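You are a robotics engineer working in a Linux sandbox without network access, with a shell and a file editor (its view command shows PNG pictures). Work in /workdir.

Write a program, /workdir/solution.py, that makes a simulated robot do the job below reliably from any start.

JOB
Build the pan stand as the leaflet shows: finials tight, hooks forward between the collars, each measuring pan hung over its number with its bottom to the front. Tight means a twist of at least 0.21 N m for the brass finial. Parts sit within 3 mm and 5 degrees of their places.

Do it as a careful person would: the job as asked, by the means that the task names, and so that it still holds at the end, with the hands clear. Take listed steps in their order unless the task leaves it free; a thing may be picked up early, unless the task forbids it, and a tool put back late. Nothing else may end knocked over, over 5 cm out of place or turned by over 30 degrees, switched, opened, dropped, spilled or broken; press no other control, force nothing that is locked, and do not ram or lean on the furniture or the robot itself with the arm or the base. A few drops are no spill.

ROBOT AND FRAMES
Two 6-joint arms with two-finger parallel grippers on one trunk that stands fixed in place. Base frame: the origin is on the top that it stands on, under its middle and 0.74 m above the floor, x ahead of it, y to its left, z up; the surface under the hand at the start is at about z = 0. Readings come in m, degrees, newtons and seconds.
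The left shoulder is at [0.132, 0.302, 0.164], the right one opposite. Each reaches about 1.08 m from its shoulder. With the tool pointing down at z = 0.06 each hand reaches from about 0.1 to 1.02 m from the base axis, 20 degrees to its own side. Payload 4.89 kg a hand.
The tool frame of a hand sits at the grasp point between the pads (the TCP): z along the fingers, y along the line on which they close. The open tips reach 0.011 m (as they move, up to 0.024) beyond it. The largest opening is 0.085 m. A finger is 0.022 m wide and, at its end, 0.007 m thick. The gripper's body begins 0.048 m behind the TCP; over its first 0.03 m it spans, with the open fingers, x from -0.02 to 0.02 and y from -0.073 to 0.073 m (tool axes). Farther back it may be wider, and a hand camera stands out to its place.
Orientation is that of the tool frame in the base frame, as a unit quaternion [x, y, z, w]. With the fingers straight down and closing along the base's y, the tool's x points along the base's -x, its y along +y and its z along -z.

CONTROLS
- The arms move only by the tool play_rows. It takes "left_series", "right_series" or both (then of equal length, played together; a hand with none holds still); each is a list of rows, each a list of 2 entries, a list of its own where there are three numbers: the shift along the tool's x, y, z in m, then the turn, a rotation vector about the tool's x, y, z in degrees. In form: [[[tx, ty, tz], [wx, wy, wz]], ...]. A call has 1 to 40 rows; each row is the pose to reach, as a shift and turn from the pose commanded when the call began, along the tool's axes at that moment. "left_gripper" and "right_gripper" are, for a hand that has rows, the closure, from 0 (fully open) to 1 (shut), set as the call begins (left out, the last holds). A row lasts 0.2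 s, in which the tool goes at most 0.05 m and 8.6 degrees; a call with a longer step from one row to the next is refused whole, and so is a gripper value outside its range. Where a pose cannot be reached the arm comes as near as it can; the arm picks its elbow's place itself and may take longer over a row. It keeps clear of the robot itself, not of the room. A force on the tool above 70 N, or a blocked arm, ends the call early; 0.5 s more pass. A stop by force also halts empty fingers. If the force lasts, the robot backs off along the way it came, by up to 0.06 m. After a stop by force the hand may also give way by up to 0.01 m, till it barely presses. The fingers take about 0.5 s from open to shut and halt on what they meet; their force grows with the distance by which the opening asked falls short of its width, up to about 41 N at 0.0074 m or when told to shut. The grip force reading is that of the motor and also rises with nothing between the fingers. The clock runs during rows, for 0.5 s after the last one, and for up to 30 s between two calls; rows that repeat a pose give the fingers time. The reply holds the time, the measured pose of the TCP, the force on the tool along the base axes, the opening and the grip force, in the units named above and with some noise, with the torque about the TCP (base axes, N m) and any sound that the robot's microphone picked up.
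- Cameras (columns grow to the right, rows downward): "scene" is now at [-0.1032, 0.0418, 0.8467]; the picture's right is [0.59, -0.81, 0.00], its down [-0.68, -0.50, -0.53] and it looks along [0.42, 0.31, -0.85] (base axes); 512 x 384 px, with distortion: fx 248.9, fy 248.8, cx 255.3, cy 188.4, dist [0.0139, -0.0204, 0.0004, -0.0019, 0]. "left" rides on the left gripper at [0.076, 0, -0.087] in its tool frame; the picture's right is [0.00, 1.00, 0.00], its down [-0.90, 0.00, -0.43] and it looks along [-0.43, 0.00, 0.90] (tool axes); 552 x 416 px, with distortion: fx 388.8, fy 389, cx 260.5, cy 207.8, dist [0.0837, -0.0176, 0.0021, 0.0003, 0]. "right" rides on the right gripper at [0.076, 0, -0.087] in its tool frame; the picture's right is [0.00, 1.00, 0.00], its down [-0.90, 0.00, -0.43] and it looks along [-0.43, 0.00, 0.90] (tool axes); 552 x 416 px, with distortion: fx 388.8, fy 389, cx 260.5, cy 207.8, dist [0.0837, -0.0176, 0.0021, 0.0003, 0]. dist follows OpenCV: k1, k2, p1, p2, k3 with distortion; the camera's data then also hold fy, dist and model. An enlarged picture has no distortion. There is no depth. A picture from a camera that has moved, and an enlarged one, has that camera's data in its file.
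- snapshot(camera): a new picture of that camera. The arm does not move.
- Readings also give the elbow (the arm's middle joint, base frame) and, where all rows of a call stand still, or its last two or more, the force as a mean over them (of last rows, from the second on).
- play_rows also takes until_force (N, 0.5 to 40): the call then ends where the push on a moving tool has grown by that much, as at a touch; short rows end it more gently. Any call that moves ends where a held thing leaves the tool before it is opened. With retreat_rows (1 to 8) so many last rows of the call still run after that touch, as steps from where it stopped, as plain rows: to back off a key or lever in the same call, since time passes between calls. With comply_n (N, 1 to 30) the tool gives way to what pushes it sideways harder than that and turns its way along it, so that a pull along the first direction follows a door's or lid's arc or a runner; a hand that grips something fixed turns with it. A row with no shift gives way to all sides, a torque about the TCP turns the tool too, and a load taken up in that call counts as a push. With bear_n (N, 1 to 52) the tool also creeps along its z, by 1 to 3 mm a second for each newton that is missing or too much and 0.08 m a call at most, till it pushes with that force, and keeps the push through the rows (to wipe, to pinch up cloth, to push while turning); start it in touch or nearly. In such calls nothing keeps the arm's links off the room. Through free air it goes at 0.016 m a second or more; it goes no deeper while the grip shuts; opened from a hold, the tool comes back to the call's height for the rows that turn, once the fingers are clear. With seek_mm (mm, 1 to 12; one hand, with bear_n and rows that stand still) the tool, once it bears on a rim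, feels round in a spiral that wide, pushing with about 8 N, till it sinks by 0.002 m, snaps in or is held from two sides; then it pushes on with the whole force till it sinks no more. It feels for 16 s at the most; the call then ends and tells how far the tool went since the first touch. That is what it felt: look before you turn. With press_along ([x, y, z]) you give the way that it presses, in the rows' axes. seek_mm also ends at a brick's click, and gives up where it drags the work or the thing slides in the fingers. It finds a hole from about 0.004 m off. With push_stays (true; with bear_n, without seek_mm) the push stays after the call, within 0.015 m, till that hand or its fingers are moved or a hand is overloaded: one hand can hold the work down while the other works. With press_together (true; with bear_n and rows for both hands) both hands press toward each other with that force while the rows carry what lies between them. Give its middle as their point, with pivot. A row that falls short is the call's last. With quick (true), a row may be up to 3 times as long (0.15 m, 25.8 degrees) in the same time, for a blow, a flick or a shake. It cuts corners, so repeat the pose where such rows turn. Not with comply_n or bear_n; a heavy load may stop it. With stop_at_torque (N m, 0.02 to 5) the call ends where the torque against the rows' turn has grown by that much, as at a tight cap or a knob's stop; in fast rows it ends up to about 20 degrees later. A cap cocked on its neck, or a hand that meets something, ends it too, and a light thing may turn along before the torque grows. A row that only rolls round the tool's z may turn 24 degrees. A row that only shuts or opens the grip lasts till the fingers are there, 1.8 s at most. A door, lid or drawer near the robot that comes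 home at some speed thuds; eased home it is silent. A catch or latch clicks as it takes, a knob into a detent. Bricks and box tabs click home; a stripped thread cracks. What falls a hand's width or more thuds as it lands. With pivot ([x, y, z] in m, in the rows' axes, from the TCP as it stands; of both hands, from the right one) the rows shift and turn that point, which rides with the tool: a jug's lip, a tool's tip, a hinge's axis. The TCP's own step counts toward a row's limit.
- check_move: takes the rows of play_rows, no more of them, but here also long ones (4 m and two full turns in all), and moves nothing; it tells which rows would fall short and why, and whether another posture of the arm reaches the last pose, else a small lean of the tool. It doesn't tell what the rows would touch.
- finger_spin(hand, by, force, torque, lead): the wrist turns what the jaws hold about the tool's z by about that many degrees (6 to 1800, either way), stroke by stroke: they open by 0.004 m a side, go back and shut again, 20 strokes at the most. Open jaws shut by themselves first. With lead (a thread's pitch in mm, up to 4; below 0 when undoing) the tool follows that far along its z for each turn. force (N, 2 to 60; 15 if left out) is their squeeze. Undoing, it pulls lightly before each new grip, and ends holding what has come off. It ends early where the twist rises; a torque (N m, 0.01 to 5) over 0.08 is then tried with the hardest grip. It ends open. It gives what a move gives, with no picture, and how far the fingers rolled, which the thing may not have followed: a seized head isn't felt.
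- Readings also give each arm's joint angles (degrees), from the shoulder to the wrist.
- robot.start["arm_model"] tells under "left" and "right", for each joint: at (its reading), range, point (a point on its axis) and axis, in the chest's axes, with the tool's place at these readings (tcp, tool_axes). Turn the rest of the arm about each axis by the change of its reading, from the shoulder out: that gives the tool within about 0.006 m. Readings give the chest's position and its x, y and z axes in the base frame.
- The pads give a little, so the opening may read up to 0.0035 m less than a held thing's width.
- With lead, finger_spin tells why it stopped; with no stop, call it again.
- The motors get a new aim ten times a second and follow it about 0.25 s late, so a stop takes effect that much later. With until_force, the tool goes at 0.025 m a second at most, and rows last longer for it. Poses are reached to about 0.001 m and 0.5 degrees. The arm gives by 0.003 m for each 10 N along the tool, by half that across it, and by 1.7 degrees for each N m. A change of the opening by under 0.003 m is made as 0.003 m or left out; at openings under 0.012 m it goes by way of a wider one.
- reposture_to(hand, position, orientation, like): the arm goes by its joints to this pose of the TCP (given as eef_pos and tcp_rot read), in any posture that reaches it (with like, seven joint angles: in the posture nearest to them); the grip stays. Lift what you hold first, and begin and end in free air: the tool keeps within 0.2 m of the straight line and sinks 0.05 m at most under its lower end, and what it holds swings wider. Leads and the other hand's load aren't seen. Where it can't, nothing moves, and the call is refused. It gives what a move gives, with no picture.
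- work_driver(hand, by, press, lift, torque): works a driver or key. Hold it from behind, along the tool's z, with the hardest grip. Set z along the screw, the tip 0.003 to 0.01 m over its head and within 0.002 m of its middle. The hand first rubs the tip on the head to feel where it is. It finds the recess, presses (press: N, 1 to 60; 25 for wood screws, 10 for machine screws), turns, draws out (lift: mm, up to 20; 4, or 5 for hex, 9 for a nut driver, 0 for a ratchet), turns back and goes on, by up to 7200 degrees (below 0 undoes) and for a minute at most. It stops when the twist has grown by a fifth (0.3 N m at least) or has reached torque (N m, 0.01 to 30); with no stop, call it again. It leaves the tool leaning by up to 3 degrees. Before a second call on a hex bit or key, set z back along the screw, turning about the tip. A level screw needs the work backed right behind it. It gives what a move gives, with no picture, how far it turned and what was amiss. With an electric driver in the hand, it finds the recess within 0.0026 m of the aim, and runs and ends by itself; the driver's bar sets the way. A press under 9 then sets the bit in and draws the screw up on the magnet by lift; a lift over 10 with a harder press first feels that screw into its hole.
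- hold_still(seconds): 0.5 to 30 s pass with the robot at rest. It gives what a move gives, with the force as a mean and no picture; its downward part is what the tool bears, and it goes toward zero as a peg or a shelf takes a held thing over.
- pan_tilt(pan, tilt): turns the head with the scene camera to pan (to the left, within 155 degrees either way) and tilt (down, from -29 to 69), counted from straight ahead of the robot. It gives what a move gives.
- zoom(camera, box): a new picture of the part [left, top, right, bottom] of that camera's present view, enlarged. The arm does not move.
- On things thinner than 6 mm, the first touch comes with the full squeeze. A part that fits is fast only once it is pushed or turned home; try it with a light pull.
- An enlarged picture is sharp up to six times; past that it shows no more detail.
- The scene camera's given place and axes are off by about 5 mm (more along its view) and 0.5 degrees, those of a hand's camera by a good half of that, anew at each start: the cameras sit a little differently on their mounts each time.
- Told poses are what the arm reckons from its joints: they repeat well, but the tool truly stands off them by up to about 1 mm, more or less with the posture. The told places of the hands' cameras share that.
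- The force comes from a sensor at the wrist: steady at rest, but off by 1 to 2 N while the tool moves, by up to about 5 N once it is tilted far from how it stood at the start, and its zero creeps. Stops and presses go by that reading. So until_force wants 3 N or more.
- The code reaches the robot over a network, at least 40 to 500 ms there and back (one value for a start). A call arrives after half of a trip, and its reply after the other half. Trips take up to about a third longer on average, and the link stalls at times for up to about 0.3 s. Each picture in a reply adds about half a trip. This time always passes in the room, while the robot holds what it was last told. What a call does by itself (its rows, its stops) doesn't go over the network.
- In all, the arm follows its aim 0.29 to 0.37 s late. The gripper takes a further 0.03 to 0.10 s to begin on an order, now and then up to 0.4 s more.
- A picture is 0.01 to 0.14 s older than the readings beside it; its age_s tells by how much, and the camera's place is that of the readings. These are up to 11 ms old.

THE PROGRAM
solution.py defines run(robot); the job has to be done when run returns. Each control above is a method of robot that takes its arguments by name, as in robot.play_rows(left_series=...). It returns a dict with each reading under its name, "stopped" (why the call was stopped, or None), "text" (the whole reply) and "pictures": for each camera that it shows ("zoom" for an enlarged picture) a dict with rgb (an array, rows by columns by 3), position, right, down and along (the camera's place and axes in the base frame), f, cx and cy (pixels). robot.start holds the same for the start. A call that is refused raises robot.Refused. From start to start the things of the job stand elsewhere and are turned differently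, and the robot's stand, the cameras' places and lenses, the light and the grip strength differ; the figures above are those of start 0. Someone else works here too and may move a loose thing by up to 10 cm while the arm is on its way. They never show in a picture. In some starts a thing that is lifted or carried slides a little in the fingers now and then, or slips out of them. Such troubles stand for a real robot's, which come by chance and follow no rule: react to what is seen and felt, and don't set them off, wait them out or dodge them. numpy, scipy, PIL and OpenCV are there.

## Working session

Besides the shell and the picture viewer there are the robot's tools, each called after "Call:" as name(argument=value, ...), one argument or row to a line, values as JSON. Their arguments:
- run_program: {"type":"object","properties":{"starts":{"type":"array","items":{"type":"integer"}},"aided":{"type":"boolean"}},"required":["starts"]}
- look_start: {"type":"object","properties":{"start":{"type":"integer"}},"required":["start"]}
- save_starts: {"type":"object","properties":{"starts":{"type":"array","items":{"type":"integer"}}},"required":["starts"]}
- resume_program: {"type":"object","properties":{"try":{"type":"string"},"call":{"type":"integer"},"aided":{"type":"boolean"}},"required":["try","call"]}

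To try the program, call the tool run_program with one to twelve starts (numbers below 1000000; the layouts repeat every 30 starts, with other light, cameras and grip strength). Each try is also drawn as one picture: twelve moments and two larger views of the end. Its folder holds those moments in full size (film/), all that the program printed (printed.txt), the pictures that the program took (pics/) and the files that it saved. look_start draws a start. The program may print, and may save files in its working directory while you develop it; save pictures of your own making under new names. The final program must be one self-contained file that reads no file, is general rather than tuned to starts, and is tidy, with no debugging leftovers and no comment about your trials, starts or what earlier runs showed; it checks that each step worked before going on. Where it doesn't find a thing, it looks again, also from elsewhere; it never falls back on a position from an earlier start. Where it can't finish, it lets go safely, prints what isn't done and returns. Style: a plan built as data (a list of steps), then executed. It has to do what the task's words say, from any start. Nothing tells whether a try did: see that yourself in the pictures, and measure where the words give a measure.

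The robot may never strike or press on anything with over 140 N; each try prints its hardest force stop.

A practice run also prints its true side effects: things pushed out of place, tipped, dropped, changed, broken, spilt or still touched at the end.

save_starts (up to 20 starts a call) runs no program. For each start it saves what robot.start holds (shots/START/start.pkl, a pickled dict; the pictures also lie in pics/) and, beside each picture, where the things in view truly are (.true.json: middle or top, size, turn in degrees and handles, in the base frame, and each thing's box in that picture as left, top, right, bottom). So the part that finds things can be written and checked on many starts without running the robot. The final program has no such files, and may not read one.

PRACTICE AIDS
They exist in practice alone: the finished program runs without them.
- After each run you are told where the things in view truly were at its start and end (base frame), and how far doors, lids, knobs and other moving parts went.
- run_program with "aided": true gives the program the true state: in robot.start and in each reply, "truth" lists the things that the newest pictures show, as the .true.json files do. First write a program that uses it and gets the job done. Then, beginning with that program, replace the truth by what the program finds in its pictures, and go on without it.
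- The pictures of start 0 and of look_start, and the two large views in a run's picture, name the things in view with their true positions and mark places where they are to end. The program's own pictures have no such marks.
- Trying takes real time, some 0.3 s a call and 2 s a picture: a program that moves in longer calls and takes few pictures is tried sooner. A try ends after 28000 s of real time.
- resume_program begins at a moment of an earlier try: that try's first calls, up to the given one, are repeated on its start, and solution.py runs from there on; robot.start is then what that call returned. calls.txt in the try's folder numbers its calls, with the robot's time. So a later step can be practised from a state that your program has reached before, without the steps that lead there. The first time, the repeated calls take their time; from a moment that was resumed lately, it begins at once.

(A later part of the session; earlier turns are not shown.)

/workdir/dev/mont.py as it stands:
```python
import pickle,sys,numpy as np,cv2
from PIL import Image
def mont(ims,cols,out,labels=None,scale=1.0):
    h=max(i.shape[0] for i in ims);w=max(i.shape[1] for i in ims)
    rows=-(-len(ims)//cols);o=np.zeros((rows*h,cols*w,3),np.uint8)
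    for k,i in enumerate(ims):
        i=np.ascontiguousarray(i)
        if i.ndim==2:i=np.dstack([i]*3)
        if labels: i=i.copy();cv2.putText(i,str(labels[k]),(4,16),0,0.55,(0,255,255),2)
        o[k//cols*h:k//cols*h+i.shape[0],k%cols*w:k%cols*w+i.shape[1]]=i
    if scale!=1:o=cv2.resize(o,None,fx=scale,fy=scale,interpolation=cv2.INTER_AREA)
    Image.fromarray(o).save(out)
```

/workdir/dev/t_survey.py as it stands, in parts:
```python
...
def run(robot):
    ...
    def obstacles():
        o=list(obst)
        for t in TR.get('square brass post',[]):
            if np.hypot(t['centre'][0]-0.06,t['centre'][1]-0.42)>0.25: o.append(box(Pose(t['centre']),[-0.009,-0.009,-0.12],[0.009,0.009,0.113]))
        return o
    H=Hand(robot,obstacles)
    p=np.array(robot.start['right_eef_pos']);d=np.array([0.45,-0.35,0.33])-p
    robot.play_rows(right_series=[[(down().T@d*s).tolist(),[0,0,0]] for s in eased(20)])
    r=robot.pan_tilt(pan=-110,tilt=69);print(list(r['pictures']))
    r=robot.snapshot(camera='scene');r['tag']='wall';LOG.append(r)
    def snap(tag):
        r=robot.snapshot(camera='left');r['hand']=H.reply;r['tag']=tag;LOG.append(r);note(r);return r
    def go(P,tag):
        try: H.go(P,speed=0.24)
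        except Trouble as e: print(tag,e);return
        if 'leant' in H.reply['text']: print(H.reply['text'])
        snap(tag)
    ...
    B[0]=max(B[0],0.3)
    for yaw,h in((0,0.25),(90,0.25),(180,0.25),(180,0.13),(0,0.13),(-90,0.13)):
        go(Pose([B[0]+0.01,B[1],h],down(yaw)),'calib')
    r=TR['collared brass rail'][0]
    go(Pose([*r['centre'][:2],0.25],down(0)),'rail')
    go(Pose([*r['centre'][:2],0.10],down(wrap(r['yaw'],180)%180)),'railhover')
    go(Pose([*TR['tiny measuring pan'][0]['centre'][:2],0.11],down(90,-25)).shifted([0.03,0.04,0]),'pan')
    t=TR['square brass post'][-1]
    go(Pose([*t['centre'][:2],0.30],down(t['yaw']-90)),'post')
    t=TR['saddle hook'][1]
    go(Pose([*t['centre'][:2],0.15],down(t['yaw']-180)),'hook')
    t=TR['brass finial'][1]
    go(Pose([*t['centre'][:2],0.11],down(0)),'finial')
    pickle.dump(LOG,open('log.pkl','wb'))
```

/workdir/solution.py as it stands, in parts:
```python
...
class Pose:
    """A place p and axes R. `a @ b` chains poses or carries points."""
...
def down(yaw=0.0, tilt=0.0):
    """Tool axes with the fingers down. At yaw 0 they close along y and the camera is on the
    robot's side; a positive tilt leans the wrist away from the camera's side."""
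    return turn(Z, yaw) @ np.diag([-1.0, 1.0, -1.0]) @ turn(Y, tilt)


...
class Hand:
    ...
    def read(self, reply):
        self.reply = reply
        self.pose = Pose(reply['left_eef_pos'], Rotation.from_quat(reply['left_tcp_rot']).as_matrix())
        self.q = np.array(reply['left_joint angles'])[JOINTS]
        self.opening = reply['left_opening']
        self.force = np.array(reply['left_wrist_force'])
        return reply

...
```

Call:
run_program(
  starts=[11,16],
  aided=true,
)

```text
start 11: the program ran to its end; ended at 78 s after 31 calls; force stops 0; side effects: none; picture: runs/010_start11/film.png
truly, at the start (base frame, m): limestone foot middle [0.259, 0.57, 0.024], turned 91.0 degrees; square brass post middle [0.228, 0.18, 0.123], turned 85.0 degrees; square brass post middle [0.237, 0.28, 0.123], turned 85.0 degrees; collared brass rail middle [0.454, 0.574, 0.02], turned 66.0 degrees; saddle hook middle [0.341, 0.149, 0.049], turned 85.0 degrees; saddle hook middle [0.345, 0.196, 0.049], turned 85.0 degrees; saddle hook middle [0.349, 0.244, 0.049], turned 85.0 degrees; saddle hook middle [0.353, 0.292, 0.049], turned 85.0 degrees; large measuring pan middle [0.408, 0.854, 0.029], turned -93.0 degrees; brass finial middle [0.423, 0.164, 0.027], turned 85.0 degrees; brass finial middle [0.431, 0.263, 0.027], turned 85.0 degrees; hook board middle [0.332, 0.222, 0.037], turned 85.0 degrees; rail board middle [0.42, 0.57, 0.009], turned 90.0 degrees
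truly, at the end (base frame, m): saddle hook middle [0.345, 0.196, 0.049], turned 85.0 degrees; saddle hook middle [0.349, 0.244, 0.049], turned 85.0 degrees; saddle hook middle [0.353, 0.292, 0.049], turned 85.0 degrees; brass finial middle [0.423, 0.164, 0.027], turned 85.0 degrees; brass finial middle [0.431, 0.263, 0.027], turned 85.0 degrees; hook board middle [0.332, 0.222, 0.037], turned 85.0 degrees; rail board middle [0.42, 0.57, 0.009], turned 90.0 degrees
[]
post no free way to [237. 280. 300.] mm [175.   0. 180.] deg

start 16: the program ran to its end; ended at 85 s after 31 calls; force stops 0; side effects: none; picture: runs/010_start16/film.png
truly, at the start (base frame, m): square brass post middle [0.234, 0.185, 0.123], turned 87.0 degrees; square brass post middle [0.239, 0.285, 0.123], turned 87.0 degrees; collared brass rail middle [0.457, 0.572, 0.025], turned 85.0 degrees; saddle hook middle [0.347, 0.158, 0.049], turned 87.0 degrees; saddle hook middle [0.35, 0.206, 0.049], turned 87.0 degrees; saddle hook middle [0.352, 0.254, 0.049], turned 87.0 degrees; saddle hook middle [0.354, 0.302, 0.049], turned 87.0 degrees; small measuring pan middle [0.412, 0.965, 0.026], turned -92.0 degrees; brass finial middle [0.429, 0.176, 0.027], turned 87.0 degrees; brass finial middle [0.433, 0.276, 0.027], turned 87.0 degrees; rail board middle [0.457, 0.572, 0.009], turned 85.0 degrees; hook board middle [0.336, 0.23, 0.037], turned 87.0 degrees
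truly, at the end (base frame, m): collared brass rail middle [0.457, 0.572, 0.025], turned 85.0 degrees; saddle hook middle [0.35, 0.206, 0.049], turned 87.0 degrees; saddle hook middle [0.352, 0.254, 0.049], turned 87.0 degrees; saddle hook middle [0.354, 0.302, 0.049], turned 87.0 degrees; brass finial middle [0.429, 0.176, 0.027], turned 87.0 degrees; brass finial middle [0.433, 0.276, 0.027], turned 87.0 degrees; hook board middle [0.336, 0.23, 0.037], turned 87.0 degrees; rail board middle [0.457, 0.572, 0.009], turned 85.0 degrees
[]
post no free way to [239. 285. 300.] mm [ 177.    0. -180.] deg
```

```bash
cd /workdir; python3 - <<'E'
import sys;sys.path.insert(0,'dev')
from mont import *
for s in (11,16):
    L=pickle.load(open(f'runs/010_start{s}/log.pkl','rb'))
    for r in L[1:]:
        print(r['tag'],r['hand']['left_joint angles'][0],[(t['centre'],t['tilt']) for t in r['truth'] if 'post' in t['name']],end='; ')
    print()
L=pickle.load(open('runs/010_start11/log.pkl','rb'))
P=[(r['tag'],list(r['pictures'].values())[0]) for r in L]
mont([p['rgb'] for t,p in P],5,'/tmp/a.png',[t for t,p in P],0.7)
s=open('dev/t_survey.py').read()
s=s.replace("go(Pose([*t['centre'][:2],0.30],down(t['yaw']-90)),'post')","go(Pose([t['centre'][0]+0.045,t['centre'][1],0.27],down(t['yaw']-90,25)),'post')")
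open('dev/t_survey.py','w').write(s)
E
cat src/[123]0_*.py dev/t_survey.py > solution.py
```

```text
survey 17.2 [([0.228, 0.18, 0.123], 0), ([0.237, 0.28, 0.123], 0)]; survey -24.7 [([0.237, 0.28, 0.123], 0)]; survey -54.4 []; calib -70.6 []; calib -70.6 []; calib -70.8 []; calib -70.8 []; calib -70.9 []; calib -70.8 []; rail -39.8 []; railhover -39.7 []; pan -77.8 []; hook 16.4 [([0.228, 0.18, 0.123], 0), ([0.237, 0.28, 0.123], 0)]; finial 3.4 []; 
survey 17.2 [([0.234, 0.185, 0.123], 0), ([0.239, 0.285, 0.123], 0)]; survey -24.7 [([0.239, 0.285, 0.123], 0)]; survey -54.4 []; calib -70.8 []; calib -70.6 []; calib -70.6 []; calib -70.6 []; calib -70.6 []; calib -70.7 []; rail -39.3 []; railhover -39.3 []; pan -78.0 []; hook 14.6 [([0.234, 0.185, 0.123], 0), ([0.238, 0.277, 0.123], 4)]; finial 1.4 []; 
```

View /tmp/a.png

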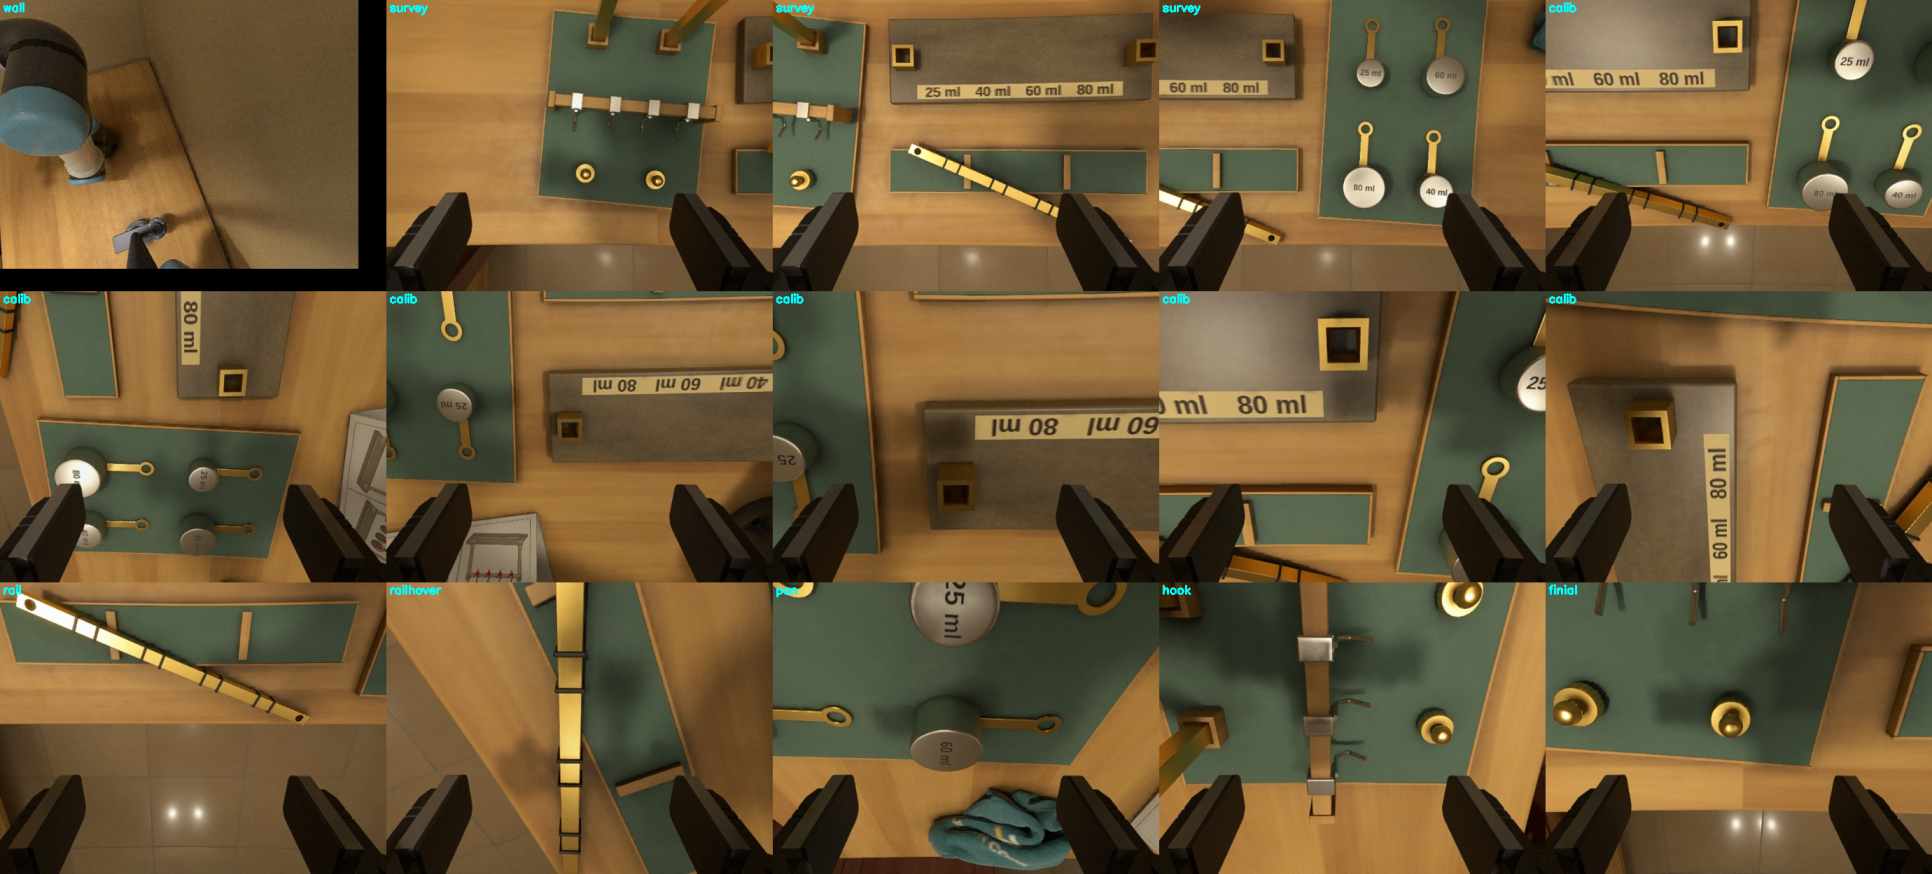

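Call:
run_program(
  starts=[0,3,5,7,12,13,14,17,18,20,26,28],
  aided=true,
)

```text
start 0: the program ran to its end; ended at 87 s after 33 calls; force stops 0; side effects: none; picture: runs/011_start0/film.png
truly, at the start (base frame, m): limestone foot middle [0.297, 0.41, 0.024], turned 93.0 degrees; square brass post middle [0.299, 0.012, 0.123], turned 91.0 degrees; square brass post middle [0.297, 0.112, 0.123], turned 91.0 degrees; collared brass rail middle [0.488, 0.47, 0.027], turned -92.0 degrees; saddle hook middle [0.414, -0.008, 0.049], turned 91.0 degrees; saddle hook middle [0.413, 0.04, 0.049], turned 91.0 degrees; saddle hook middle [0.412, 0.088, 0.049], turned 91.0 degrees; saddle hook middle [0.411, 0.136, 0.049], turned 91.0 degrees; large measuring pan middle [0.456, 0.7, 0.029], turned -90.0 degrees; brass finial middle [0.494, 0.015, 0.027], turned 91.0 degrees; brass finial middle [0.511, 0.099, 0.027], turned 2.0 degrees; rail board middle [0.474, 0.425, 0.009], turned 86.0 degrees; hook board middle [0.398, 0.063, 0.037], turned 91.0 degrees; pan board middle [0.375, 0.75, 0.006], turned 90.0 degrees
truly, at the end (base frame, m): square brass post middle [0.299, 0.012, 0.123], turned 91.0 degrees; saddle hook middle [0.414, -0.008, 0.049], turned 91.0 degrees; saddle hook middle [0.413, 0.04, 0.049], turned 91.0 degrees; saddle hook middle [0.412, 0.088, 0.049], turned 91.0 degrees; saddle hook middle [0.411, 0.136, 0.049], turned 91.0 degrees; brass finial middle [0.494, 0.015, 0.027], turned 91.0 degrees; brass finial middle [0.511, 0.099, 0.027], turned 2.0 degrees; hook board middle [0.398, 0.063, 0.037], turned 91.0 degrees; rail board middle [0.474, 0.425, 0.009], turned 86.0 degrees
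[]

start 3: the program ran to its end; ended at 88 s after 33 calls; force stops 0; side effects: none; picture: runs/011_start3/film.png
truly, at the start (base frame, m): limestone foot middle [0.302, 0.508, 0.024], turned 88.0 degrees; square brass post middle [0.303, 0.116, 0.123], turned 87.0 degrees; square brass post middle [0.307, 0.216, 0.123], turned 87.0 degrees; collared brass rail middle [0.478, 0.487, 0.024], turned 65.0 degrees; saddle hook middle [0.416, 0.089, 0.049], turned 87.0 degrees; saddle hook middle [0.42, 0.185, 0.049], turned 87.0 degrees; saddle hook middle [0.422, 0.233, 0.049], turned 87.0 degrees; small measuring pan middle [0.456, 0.9, 0.026], turned -90.0 degrees; medium measuring pan middle [0.298, 0.9, 0.028], turned -90.0 degrees; large measuring pan middle [0.456, 0.8, 0.029], turned -90.0 degrees; brass finial middle [0.497, 0.108, 0.027], turned 87.0 degrees; brass finial middle [0.482, 0.211, 0.027], turned 87.0 degrees; rail board middle [0.463, 0.519, 0.009], turned 93.0 degrees
truly, at the end (base frame, m): saddle hook middle [0.418, 0.137, 0.049], turned 87.0 degrees; saddle hook middle [0.42, 0.185, 0.049], turned 87.0 degrees; saddle hook middle [0.422, 0.233, 0.049], turned 87.0 degrees; brass finial middle [0.497, 0.108, 0.027], turned 87.0 degrees; brass finial middle [0.482, 0.211, 0.027], turned 87.0 degrees; hook board middle [0.405, 0.162, 0.037], turned 87.0 degrees; rail board middle [0.463, 0.519, 0.009], turned 93.0 degrees
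[]

start 5: the program ran to its end; ended at 80 s after 33 calls; force stops 0; side effects: none; picture: runs/011_start5/film.png
truly, at the start (base frame, m): limestone foot middle [0.286, 0.417, 0.024], turned 94.0 degrees; square brass post middle [0.297, 0.023, 0.123], turned 95.0 degrees; square brass post middle [0.289, 0.122, 0.123], turned 95.0 degrees; collared brass rail middle [0.418, 0.451, 0.009], turned 90.0 degrees; saddle hook middle [0.413, 0.01, 0.049], turned 95.0 degrees; saddle hook middle [0.409, 0.058, 0.049], turned 95.0 degrees; saddle hook middle [0.405, 0.106, 0.049], turned 95.0 degrees; saddle hook middle [0.401, 0.154, 0.049], turned 95.0 degrees; tiny measuring pan middle [0.298, 0.7, 0.024], turned -90.0 degrees; small measuring pan middle [0.456, 0.8, 0.026], turned -90.0 degrees; medium measuring pan middle [0.298, 0.8, 0.028], turned -90.0 degrees; large measuring pan middle [0.456, 0.7, 0.029], turned -90.0 degrees; brass finial middle [0.492, 0.039, 0.027], turned 95.0 degrees; brass finial middle [0.483, 0.138, 0.027], turned 95.0 degrees; hook board middle [0.393, 0.081, 0.037], turned 95.0 degrees; rail board middle [0.47, 0.42, 0.009], turned 90.0 degrees
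truly, at the end (base frame, m): square brass post middle [0.297, 0.023, 0.123], turned 95.0 degrees; saddle hook middle [0.413, 0.01, 0.049], turned 95.0 degrees; saddle hook middle [0.409, 0.058, 0.049], turned 95.0 degrees; saddle hook middle [0.405, 0.106, 0.049], turned 95.0 degrees; saddle hook middle [0.401, 0.154, 0.049], turned 95.0 degrees; brass finial middle [0.492, 0.039, 0.027], turned 95.0 degrees; brass finial middle [0.483, 0.138, 0.027], turned 95.0 degrees; hook board middle [0.393, 0.081, 0.037], turned 95.0 degrees; rail board middle [0.47, 0.42, 0.009], turned 90.0 degrees
[]

start 7: the program ran to its end; ended at 94 s after 33 calls; force stops 0; side effects: none; picture: runs/011_start7/film.png
truly, at the start (base frame, m): limestone foot middle [0.215, 0.462, 0.024], turned 92.0 degrees; square brass post middle [0.263, 0.066, 0.123], turned 88.0 degrees; square brass post middle [0.267, 0.166, 0.123], turned 88.0 degrees; collared brass rail middle [0.425, 0.469, 0.025], turned 84.0 degrees; saddle hook middle [0.377, 0.04, 0.049], turned 88.0 degrees; saddle hook middle [0.378, 0.088, 0.049], turned 88.0 degrees; saddle hook middle [0.38, 0.136, 0.049], turned 88.0 degrees; saddle hook middle [0.382, 0.184, 0.049], turned 88.0 degrees; tiny measuring pan middle [0.255, 0.742, 0.024], turned -87.0 degrees; small measuring pan middle [0.407, 0.851, 0.026], turned -87.0 degrees; medium measuring pan middle [0.25, 0.842, 0.028], turned -87.0 degrees; large measuring pan middle [0.413, 0.751, 0.029], turned -87.0 degrees; brass finial middle [0.458, 0.059, 0.027], turned 88.0 degrees; brass finial middle [0.462, 0.159, 0.027], turned 88.0 degrees; hook board middle [0.365, 0.112, 0.037], turned 88.0 degrees; pan board middle [0.329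, 0.797, 0.006], turned 93.0 degrees
truly, at the end (base frame, m): square brass post middle [0.263, 0.066, 0.123], turned 88.0 degrees; saddle hook middle [0.377, 0.04, 0.049], turned 88.0 degrees; saddle hook middle [0.378, 0.088, 0.049], turned 88.0 degrees; saddle hook middle [0.38, 0.136, 0.049], turned 88.0 degrees; saddle hook middle [0.382, 0.184, 0.049], turned 88.0 degrees; brass finial middle [0.458, 0.059, 0.027], turned 88.0 degrees; brass finial middle [0.462, 0.159, 0.027], turned 88.0 degrees; hook board middle [0.365, 0.112, 0.037], turned 88.0 degrees; rail board middle [0.425, 0.469, 0.009], turned 84.0 degrees
[]

start 12: the program ran to its end; ended at 87 s after 33 calls; force stops 0; side effects: none; picture: runs/011_start12/film.png
truly, at the start (base frame, m): limestone foot middle [0.288, 0.514, 0.024], turned 91.0 degrees; square brass post middle [0.293, 0.133, 0.123], turned 88.0 degrees; square brass post middle [0.297, 0.233, 0.123], turned 88.0 degrees; collared brass rail middle [0.456, 0.572, 0.025], turned 71.0 degrees; saddle hook middle [0.407, 0.106, 0.049], turned 88.0 degrees; saddle hook middle [0.411, 0.202, 0.049], turned 88.0 degrees; saddle hook middle [0.413, 0.25, 0.049], turned 88.0 degrees; tiny measuring pan middle [0.298, 0.792, 0.024], turned -89.0 degrees; small measuring pan middle [0.455, 0.894, 0.026], turned -89.0 degrees; medium measuring pan middle [0.297, 0.892, 0.028], turned -89.0 degrees; large measuring pan middle [0.456, 0.794, 0.029], turned -89.0 degrees; brass finial middle [0.488, 0.125, 0.027], turned 88.0 degrees; brass finial middle [0.492, 0.225, 0.027], turned 88.0 degrees; pan board middle [0.374, 0.843, 0.006], turned 91.0 degrees; pan stand leaflet middle [0.033, 0.835,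 0.133], turned 101.0 degrees; teal t-shirt middle [0.255, 1.148, 0.022], its own corners (two of the hem, then the upper outer ends) [[0.232, 1.199, 0.003], [0.261, 1.144, 0.002], [0.193, 1.116, 0.001], [0.37, 1.192, 0.001]], the middle of its top edge [0.29, 1.103, 0.002], 22% lying open
truly, at the end (base frame, m): saddle hook middle [0.409, 0.154, 0.049], turned 88.0 degrees; saddle hook middle [0.411, 0.202, 0.049], turned 88.0 degrees; saddle hook middle [0.413, 0.25, 0.049], turned 88.0 degrees; brass finial middle [0.488, 0.125, 0.027], turned 88.0 degrees; brass finial middle [0.492, 0.225, 0.027], turned 88.0 degrees; hook board middle [0.395, 0.179, 0.037], turned 88.0 degrees; rail board middle [0.471, 0.517, 0.009], turned 85.0 degrees
[]

start 13: the program ran to its end; ended at 89 s after 33 calls; force stops 0; side effects: none; picture: runs/011_start13/film.png
truly, at the start (base frame, m): limestone foot middle [0.24, 0.562, 0.024], turned 89.0 degrees; square brass post middle [0.257, 0.173, 0.123], turned 92.0 degrees; square brass post middle [0.253, 0.273, 0.123], turned 92.0 degrees; collared brass rail middle [0.428, 0.577, 0.025], turned -104.0 degrees; saddle hook middle [0.372, 0.155, 0.049], turned 92.0 degrees; saddle hook middle [0.371, 0.203, 0.049], turned 92.0 degrees; saddle hook middle [0.369, 0.251, 0.049], turned 92.0 degrees; tiny measuring pan middle [0.248, 0.85, 0.024], turned -90.0 degrees; small measuring pan middle [0.406, 0.95, 0.026], turned -90.0 degrees; medium measuring pan middle [0.248, 0.95, 0.028], turned -90.0 degrees; large measuring pan middle [0.406, 0.85, 0.029], turned -90.0 degrees; brass finial middle [0.452, 0.181, 0.027], turned 92.0 degrees; brass finial middle [0.437, 0.275, 0.027], turned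 26.0 degrees; pan board middle [0.325, 0.9, 0.006], turned 90.0 degrees; hook board middle [0.355, 0.227, 0.037], turned 92.0 degrees; pan stand leaflet middle [0.001, 0.862, 0.133], turned 103.0 degrees
truly, at the end (base frame, m): saddle hook middle [0.372, 0.155, 0.049], turned 92.0 degrees; saddle hook middle [0.371, 0.203, 0.049], turned 92.0 degrees; saddle hook middle [0.369, 0.251, 0.049], turned 92.0 degrees; saddle hook middle [0.367, 0.299, 0.049], turned 92.0 degrees; brass finial middle [0.452, 0.181, 0.027], turned 92.0 degrees; brass finial middle [0.437, 0.275, 0.027], turned 26.0 degrees; hook board middle [0.355, 0.227, 0.037], turned 92.0 degrees; rail board middle [0.451, 0.566, 0.009], turned 80.0 degrees
[]

start 14: the program ran to its end; ended at 97 s after 33 calls; force stops 0; side effects: none; picture: runs/011_start14/film.png
truly, at the start (base frame, m): limestone foot middle [0.273, 0.463, 0.024], turned 85.0 degrees; square brass post middle [0.297, 0.071, 0.123], turned 93.0 degrees; square brass post middle [0.291, 0.171, 0.123], turned 93.0 degrees; collared brass rail middle [0.47, 0.433, 0.025], turned 60.0 degrees; saddle hook middle [0.412, 0.055, 0.049], turned 93.0 degrees; saddle hook middle [0.409, 0.103, 0.049], turned 93.0 degrees; saddle hook middle [0.407, 0.151, 0.049], turned 93.0 degrees; saddle hook middle [0.404, 0.199, 0.049], turned 93.0 degrees; tiny measuring pan middle [0.305, 0.752, 0.024], turned -86.0 degrees; small measuring pan middle [0.455, 0.864, 0.026], turned -86.0 degrees; medium measuring pan middle [0.297, 0.852, 0.028], turned -86.0 degrees; large measuring pan middle [0.462, 0.764, 0.029], turned -86.0 degrees; brass finial middle [0.491, 0.081, 0.027], turned 93.0 degrees; brass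 finial middle [0.486, 0.181, 0.027], turned 93.0 degrees; pan board middle [0.377, 0.808, 0.006], turned 94.0 degrees; hook board middle [0.394, 0.126, 0.037], turned 93.0 degrees
truly, at the end (base frame, m): saddle hook middle [0.409, 0.103, 0.049], turned 93.0 degrees; saddle hook middle [0.407, 0.151, 0.049], turned 93.0 degrees; saddle hook middle [0.404, 0.199, 0.049], turned 93.0 degrees; brass finial middle [0.491, 0.081, 0.027], turned 93.0 degrees; brass finial middle [0.486, 0.181, 0.027], turned 93.0 degrees; hook board middle [0.394, 0.126, 0.037], turned 93.0 degrees; rail board middle [0.465, 0.473, 0.009], turned 83.0 degrees
[]

start 17: the program ran to its end; ended at 79 s after 33 calls; force stops 0; side effects: none; picture: runs/011_start17/film.png
truly, at the start (base frame, m): limestone foot middle [0.287, 0.462, 0.024], turned 94.0 degrees; square brass post middle [0.294, 0.076, 0.123], turned 93.0 degrees; square brass post middle [0.288, 0.176, 0.123], turned 93.0 degrees; collared brass rail middle [0.532, 0.468, 0.009], turned 88.0 degrees; saddle hook middle [0.409, 0.061, 0.049], turned 93.0 degrees; saddle hook middle [0.407, 0.108, 0.049], turned 93.0 degrees; saddle hook middle [0.404, 0.156, 0.049], turned 93.0 degrees; saddle hook middle [0.401, 0.204, 0.049], turned 93.0 degrees; tiny measuring pan middle [0.299, 0.761, 0.024], turned -89.0 degrees; small measuring pan middle [0.455, 0.865, 0.026], turned -89.0 degrees; medium measuring pan middle [0.297, 0.861, 0.028], turned -89.0 degrees; large measuring pan middle [0.457, 0.765, 0.029], turned -89.0 degrees; brass finial middle [0.477, 0.072, 0.027], turned -11.0 degrees; brass finial middle [0.483, 0.187, 0.027], turned 93.0 degrees; hook board middle [0.391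, 0.132, 0.037], turned 93.0 degrees; pan board middle [0.375, 0.813, 0.006], turned 91.0 degrees
truly, at the end (base frame, m): collared brass rail middle [0.532, 0.468, 0.009], turned 88.0 degrees; saddle hook middle [0.407, 0.108, 0.049], turned 93.0 degrees; saddle hook middle [0.404, 0.156, 0.049], turned 93.0 degrees; saddle hook middle [0.401, 0.204, 0.049], turned 93.0 degrees; brass finial middle [0.477, 0.072, 0.027], turned -11.0 degrees; brass finial middle [0.483, 0.187, 0.027], turned 93.0 degrees; hook board middle [0.391, 0.132, 0.037], turned 93.0 degrees; rail board middle [0.47, 0.463, 0.009], turned 90.0 degrees
[]

start 18: the program ran to its end; ended at 87 s after 33 calls; force stops 0; side effects: none; picture: runs/011_start18/film.png
truly, at the start (base frame, m): limestone foot middle [0.244, 0.57, 0.024], turned 92.0 degrees; square brass post middle [0.255, 0.192, 0.123], turned 82.0 degrees; square brass post middle [0.269, 0.29, 0.123], turned 82.0 degrees; collared brass rail middle [0.433, 0.626, 0.024], turned 122.0 degrees; saddle hook middle [0.365, 0.153, 0.049], turned 82.0 degrees; saddle hook middle [0.372, 0.201, 0.049], turned 82.0 degrees; saddle hook middle [0.379, 0.248, 0.049], turned 82.0 degrees; tiny measuring pan middle [0.249, 0.873, 0.024], turned -90.0 degrees; small measuring pan middle [0.407, 0.973, 0.026], turned -90.0 degrees; medium measuring pan middle [0.249, 0.973, 0.028], turned -90.0 degrees; large measuring pan middle [0.407, 0.873, 0.029], turned -90.0 degrees; brass finial middle [0.43, 0.154, 0.027], turned 75.0 degrees; brass finial middle [0.45, 0.244, 0.027], turned 75.0 degrees; pan board middle [0.326, 0.923, 0.006], turned 90.0 degrees; hook board middle [0.361, 0.226, 0.037],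 turned 82.0 degrees; pan stand leaflet middle [-0.007, 0.981, 0.133], turned 89.0 degrees
truly, at the end (base frame, m): saddle hook middle [0.365, 0.153, 0.049], turned 82.0 degrees; saddle hook middle [0.372, 0.201, 0.049], turned 82.0 degrees; saddle hook middle [0.379, 0.248, 0.049], turned 82.0 degrees; saddle hook middle [0.386, 0.296, 0.049], turned 82.0 degrees; brass finial middle [0.43, 0.154, 0.027], turned 75.0 degrees; brass finial middle [0.45, 0.244, 0.027], turned 75.0 degrees; hook board middle [0.361, 0.226, 0.037], turned 82.0 degrees; rail board middle [0.416, 0.568, 0.009], turned 91.0 degrees
[]

start 20: the program ran to its end; ended at 84 s after 33 calls; force stops 0; side effects: none; picture: runs/011_start20/film.png
truly, at the start (base frame, m): limestone foot middle [0.3, 0.564, 0.024], turned 84.0 degrees; square brass post middle [0.308, 0.162, 0.123], turned 93.0 degrees; square brass post middle [0.304, 0.262, 0.123], turned 92.0 degrees; collared brass rail middle [0.457, 0.6, 0.024], turned -86.0 degrees; saddle hook middle [0.423, 0.146, 0.049], turned 93.0 degrees; saddle hook middle [0.419, 0.242, 0.049], turned 93.0 degrees; saddle hook middle [0.416, 0.29, 0.049], turned 93.0 degrees; tiny measuring pan middle [0.298, 0.85, 0.024], turned -90.0 degrees; small measuring pan middle [0.456, 0.95, 0.026], turned -90.0 degrees; large measuring pan middle [0.456, 0.85, 0.029], turned -90.0 degrees; brass finial middle [0.518, 0.166, 0.027], turned 167.0 degrees; brass finial middle [0.498, 0.272, 0.027], turned 93.0 degrees; rail board middle [0.475, 0.561, 0.009], turned 80.0 degrees; hook board middle [0.405, 0.217, 0.037], turned 93.0 degrees
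truly, at the end (base frame, m): saddle hook middle [0.421, 0.194, 0.049], turned 93.0 degrees; saddle hook middle [0.419, 0.242, 0.049], turned 93.0 degrees; saddle hook middle [0.416, 0.29, 0.049], turned 93.0 degrees; brass finial middle [0.518, 0.166, 0.027], turned 167.0 degrees; brass finial middle [0.498, 0.272, 0.027], turned 93.0 degrees; hook board middle [0.405, 0.217, 0.037], turned 93.0 degrees; rail board middle [0.475, 0.561, 0.009], turned 80.0 degrees
[]

start 26: the program ran to its end; ended at 85 s after 33 calls; force stops 0; side effects: none; picture: runs/011_start26/film.png
truly, at the start (base frame, m): limestone foot middle [0.223, 0.471, 0.024], turned 88.0 degrees; square brass post middle [0.25, 0.065, 0.123], turned 83.0 degrees; square brass post middle [0.261, 0.164, 0.123], turned 83.0 degrees; collared brass rail middle [0.452, 0.481, 0.022], turned 111.0 degrees; saddle hook middle [0.361, 0.03, 0.049], turned 83.0 degrees; saddle hook middle [0.366, 0.077, 0.049], turned 83.0 degrees; saddle hook middle [0.372, 0.125, 0.049], turned 83.0 degrees; saddle hook middle [0.378, 0.173, 0.049], turned 83.0 degrees; tiny measuring pan middle [0.248, 0.75, 0.024], turned -90.0 degrees; small measuring pan middle [0.406, 0.85, 0.026], turned -90.0 degrees; medium measuring pan middle [0.248, 0.85, 0.028], turned -90.0 degrees; large measuring pan middle [0.406, 0.75, 0.029], turned -90.0 degrees; brass finial middle [0.443, 0.042, 0.027], turned 83.0 degrees; brass finial middle [0.443, 0.16, 0.027], turned 115.0 degrees; hook board middle [0.355, 0.103, 0.037], turned 83.0 degrees; pan board middle [0.325, 0.8, 0.006], turned 90.0 degrees
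truly, at the end (base frame, m): square brass post middle [0.25, 0.065, 0.123], turned 83.0 degrees; collared brass rail middle [0.452, 0.481, 0.022], turned 111.0 degrees; saddle hook middle [0.361, 0.03, 0.049], turned 83.0 degrees; saddle hook middle [0.366, 0.077, 0.049], turned 83.0 degrees; saddle hook middle [0.372, 0.125, 0.049], turned 83.0 degrees; saddle hook middle [0.378, 0.173, 0.049], turned 83.0 degrees; brass finial middle [0.443, 0.042, 0.027], turned 83.0 degrees; brass finial middle [0.443, 0.16, 0.027], turned 115.0 degrees; hook board middle [0.355, 0.103, 0.037], turned 83.0 degrees; rail board middle [0.42, 0.462, 0.009], turned 92.0 degrees
[]

start 28: the program ran to its end; ended at 89 s after 33 calls; force stops 0; side effects: none; picture: runs/011_start28/film.png
truly, at the start (base frame, m): limestone foot middle [0.306, 0.424, 0.024], turned 74.0 degrees; square brass post middle [0.297, 0.014, 0.123], turned 95.0 degrees; square brass post middle [0.289, 0.114, 0.123], turned 95.0 degrees; collared brass rail middle [0.531, 0.471, 0.009], turned 93.0 degrees; saddle hook middle [0.413, 0.002, 0.049], turned 95.0 degrees; saddle hook middle [0.409, 0.05, 0.049], turned 95.0 degrees; saddle hook middle [0.405, 0.097, 0.049], turned 95.0 degrees; saddle hook middle [0.401, 0.145, 0.049], turned 95.0 degrees; small measuring pan middle [0.458, 0.808, 0.026], turned -91.0 degrees; large measuring pan middle [0.456, 0.708, 0.029], turned -91.0 degrees; brass finial middle [0.491, 0.03, 0.027], turned 95.0 degrees; brass finial middle [0.483, 0.13, 0.027], turned 95.0 degrees; hook board middle [0.393, 0.072, 0.037], turned 95.0 degrees; rail board middle [0.47, 0.42, 0.009], turned 90.0 degrees; pan board middle [0.376, 0.76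, 0.006], turned 89.0 degrees
truly, at the end (base frame, m): square brass post middle [0.297, 0.014, 0.123], turned 95.0 degrees; saddle hook middle [0.409, 0.05, 0.049], turned 95.0 degrees; saddle hook middle [0.405, 0.097, 0.049], turned 95.0 degrees; saddle hook middle [0.401, 0.145, 0.049], turned 95.0 degrees; brass finial middle [0.491, 0.03, 0.027], turned 95.0 degrees; brass finial middle [0.483, 0.13, 0.027], turned 95.0 degrees; hook board middle [0.393, 0.072, 0.037], turned 95.0 degrees; rail board middle [0.47, 0.42, 0.009], turned 90.0 degrees
[]
```

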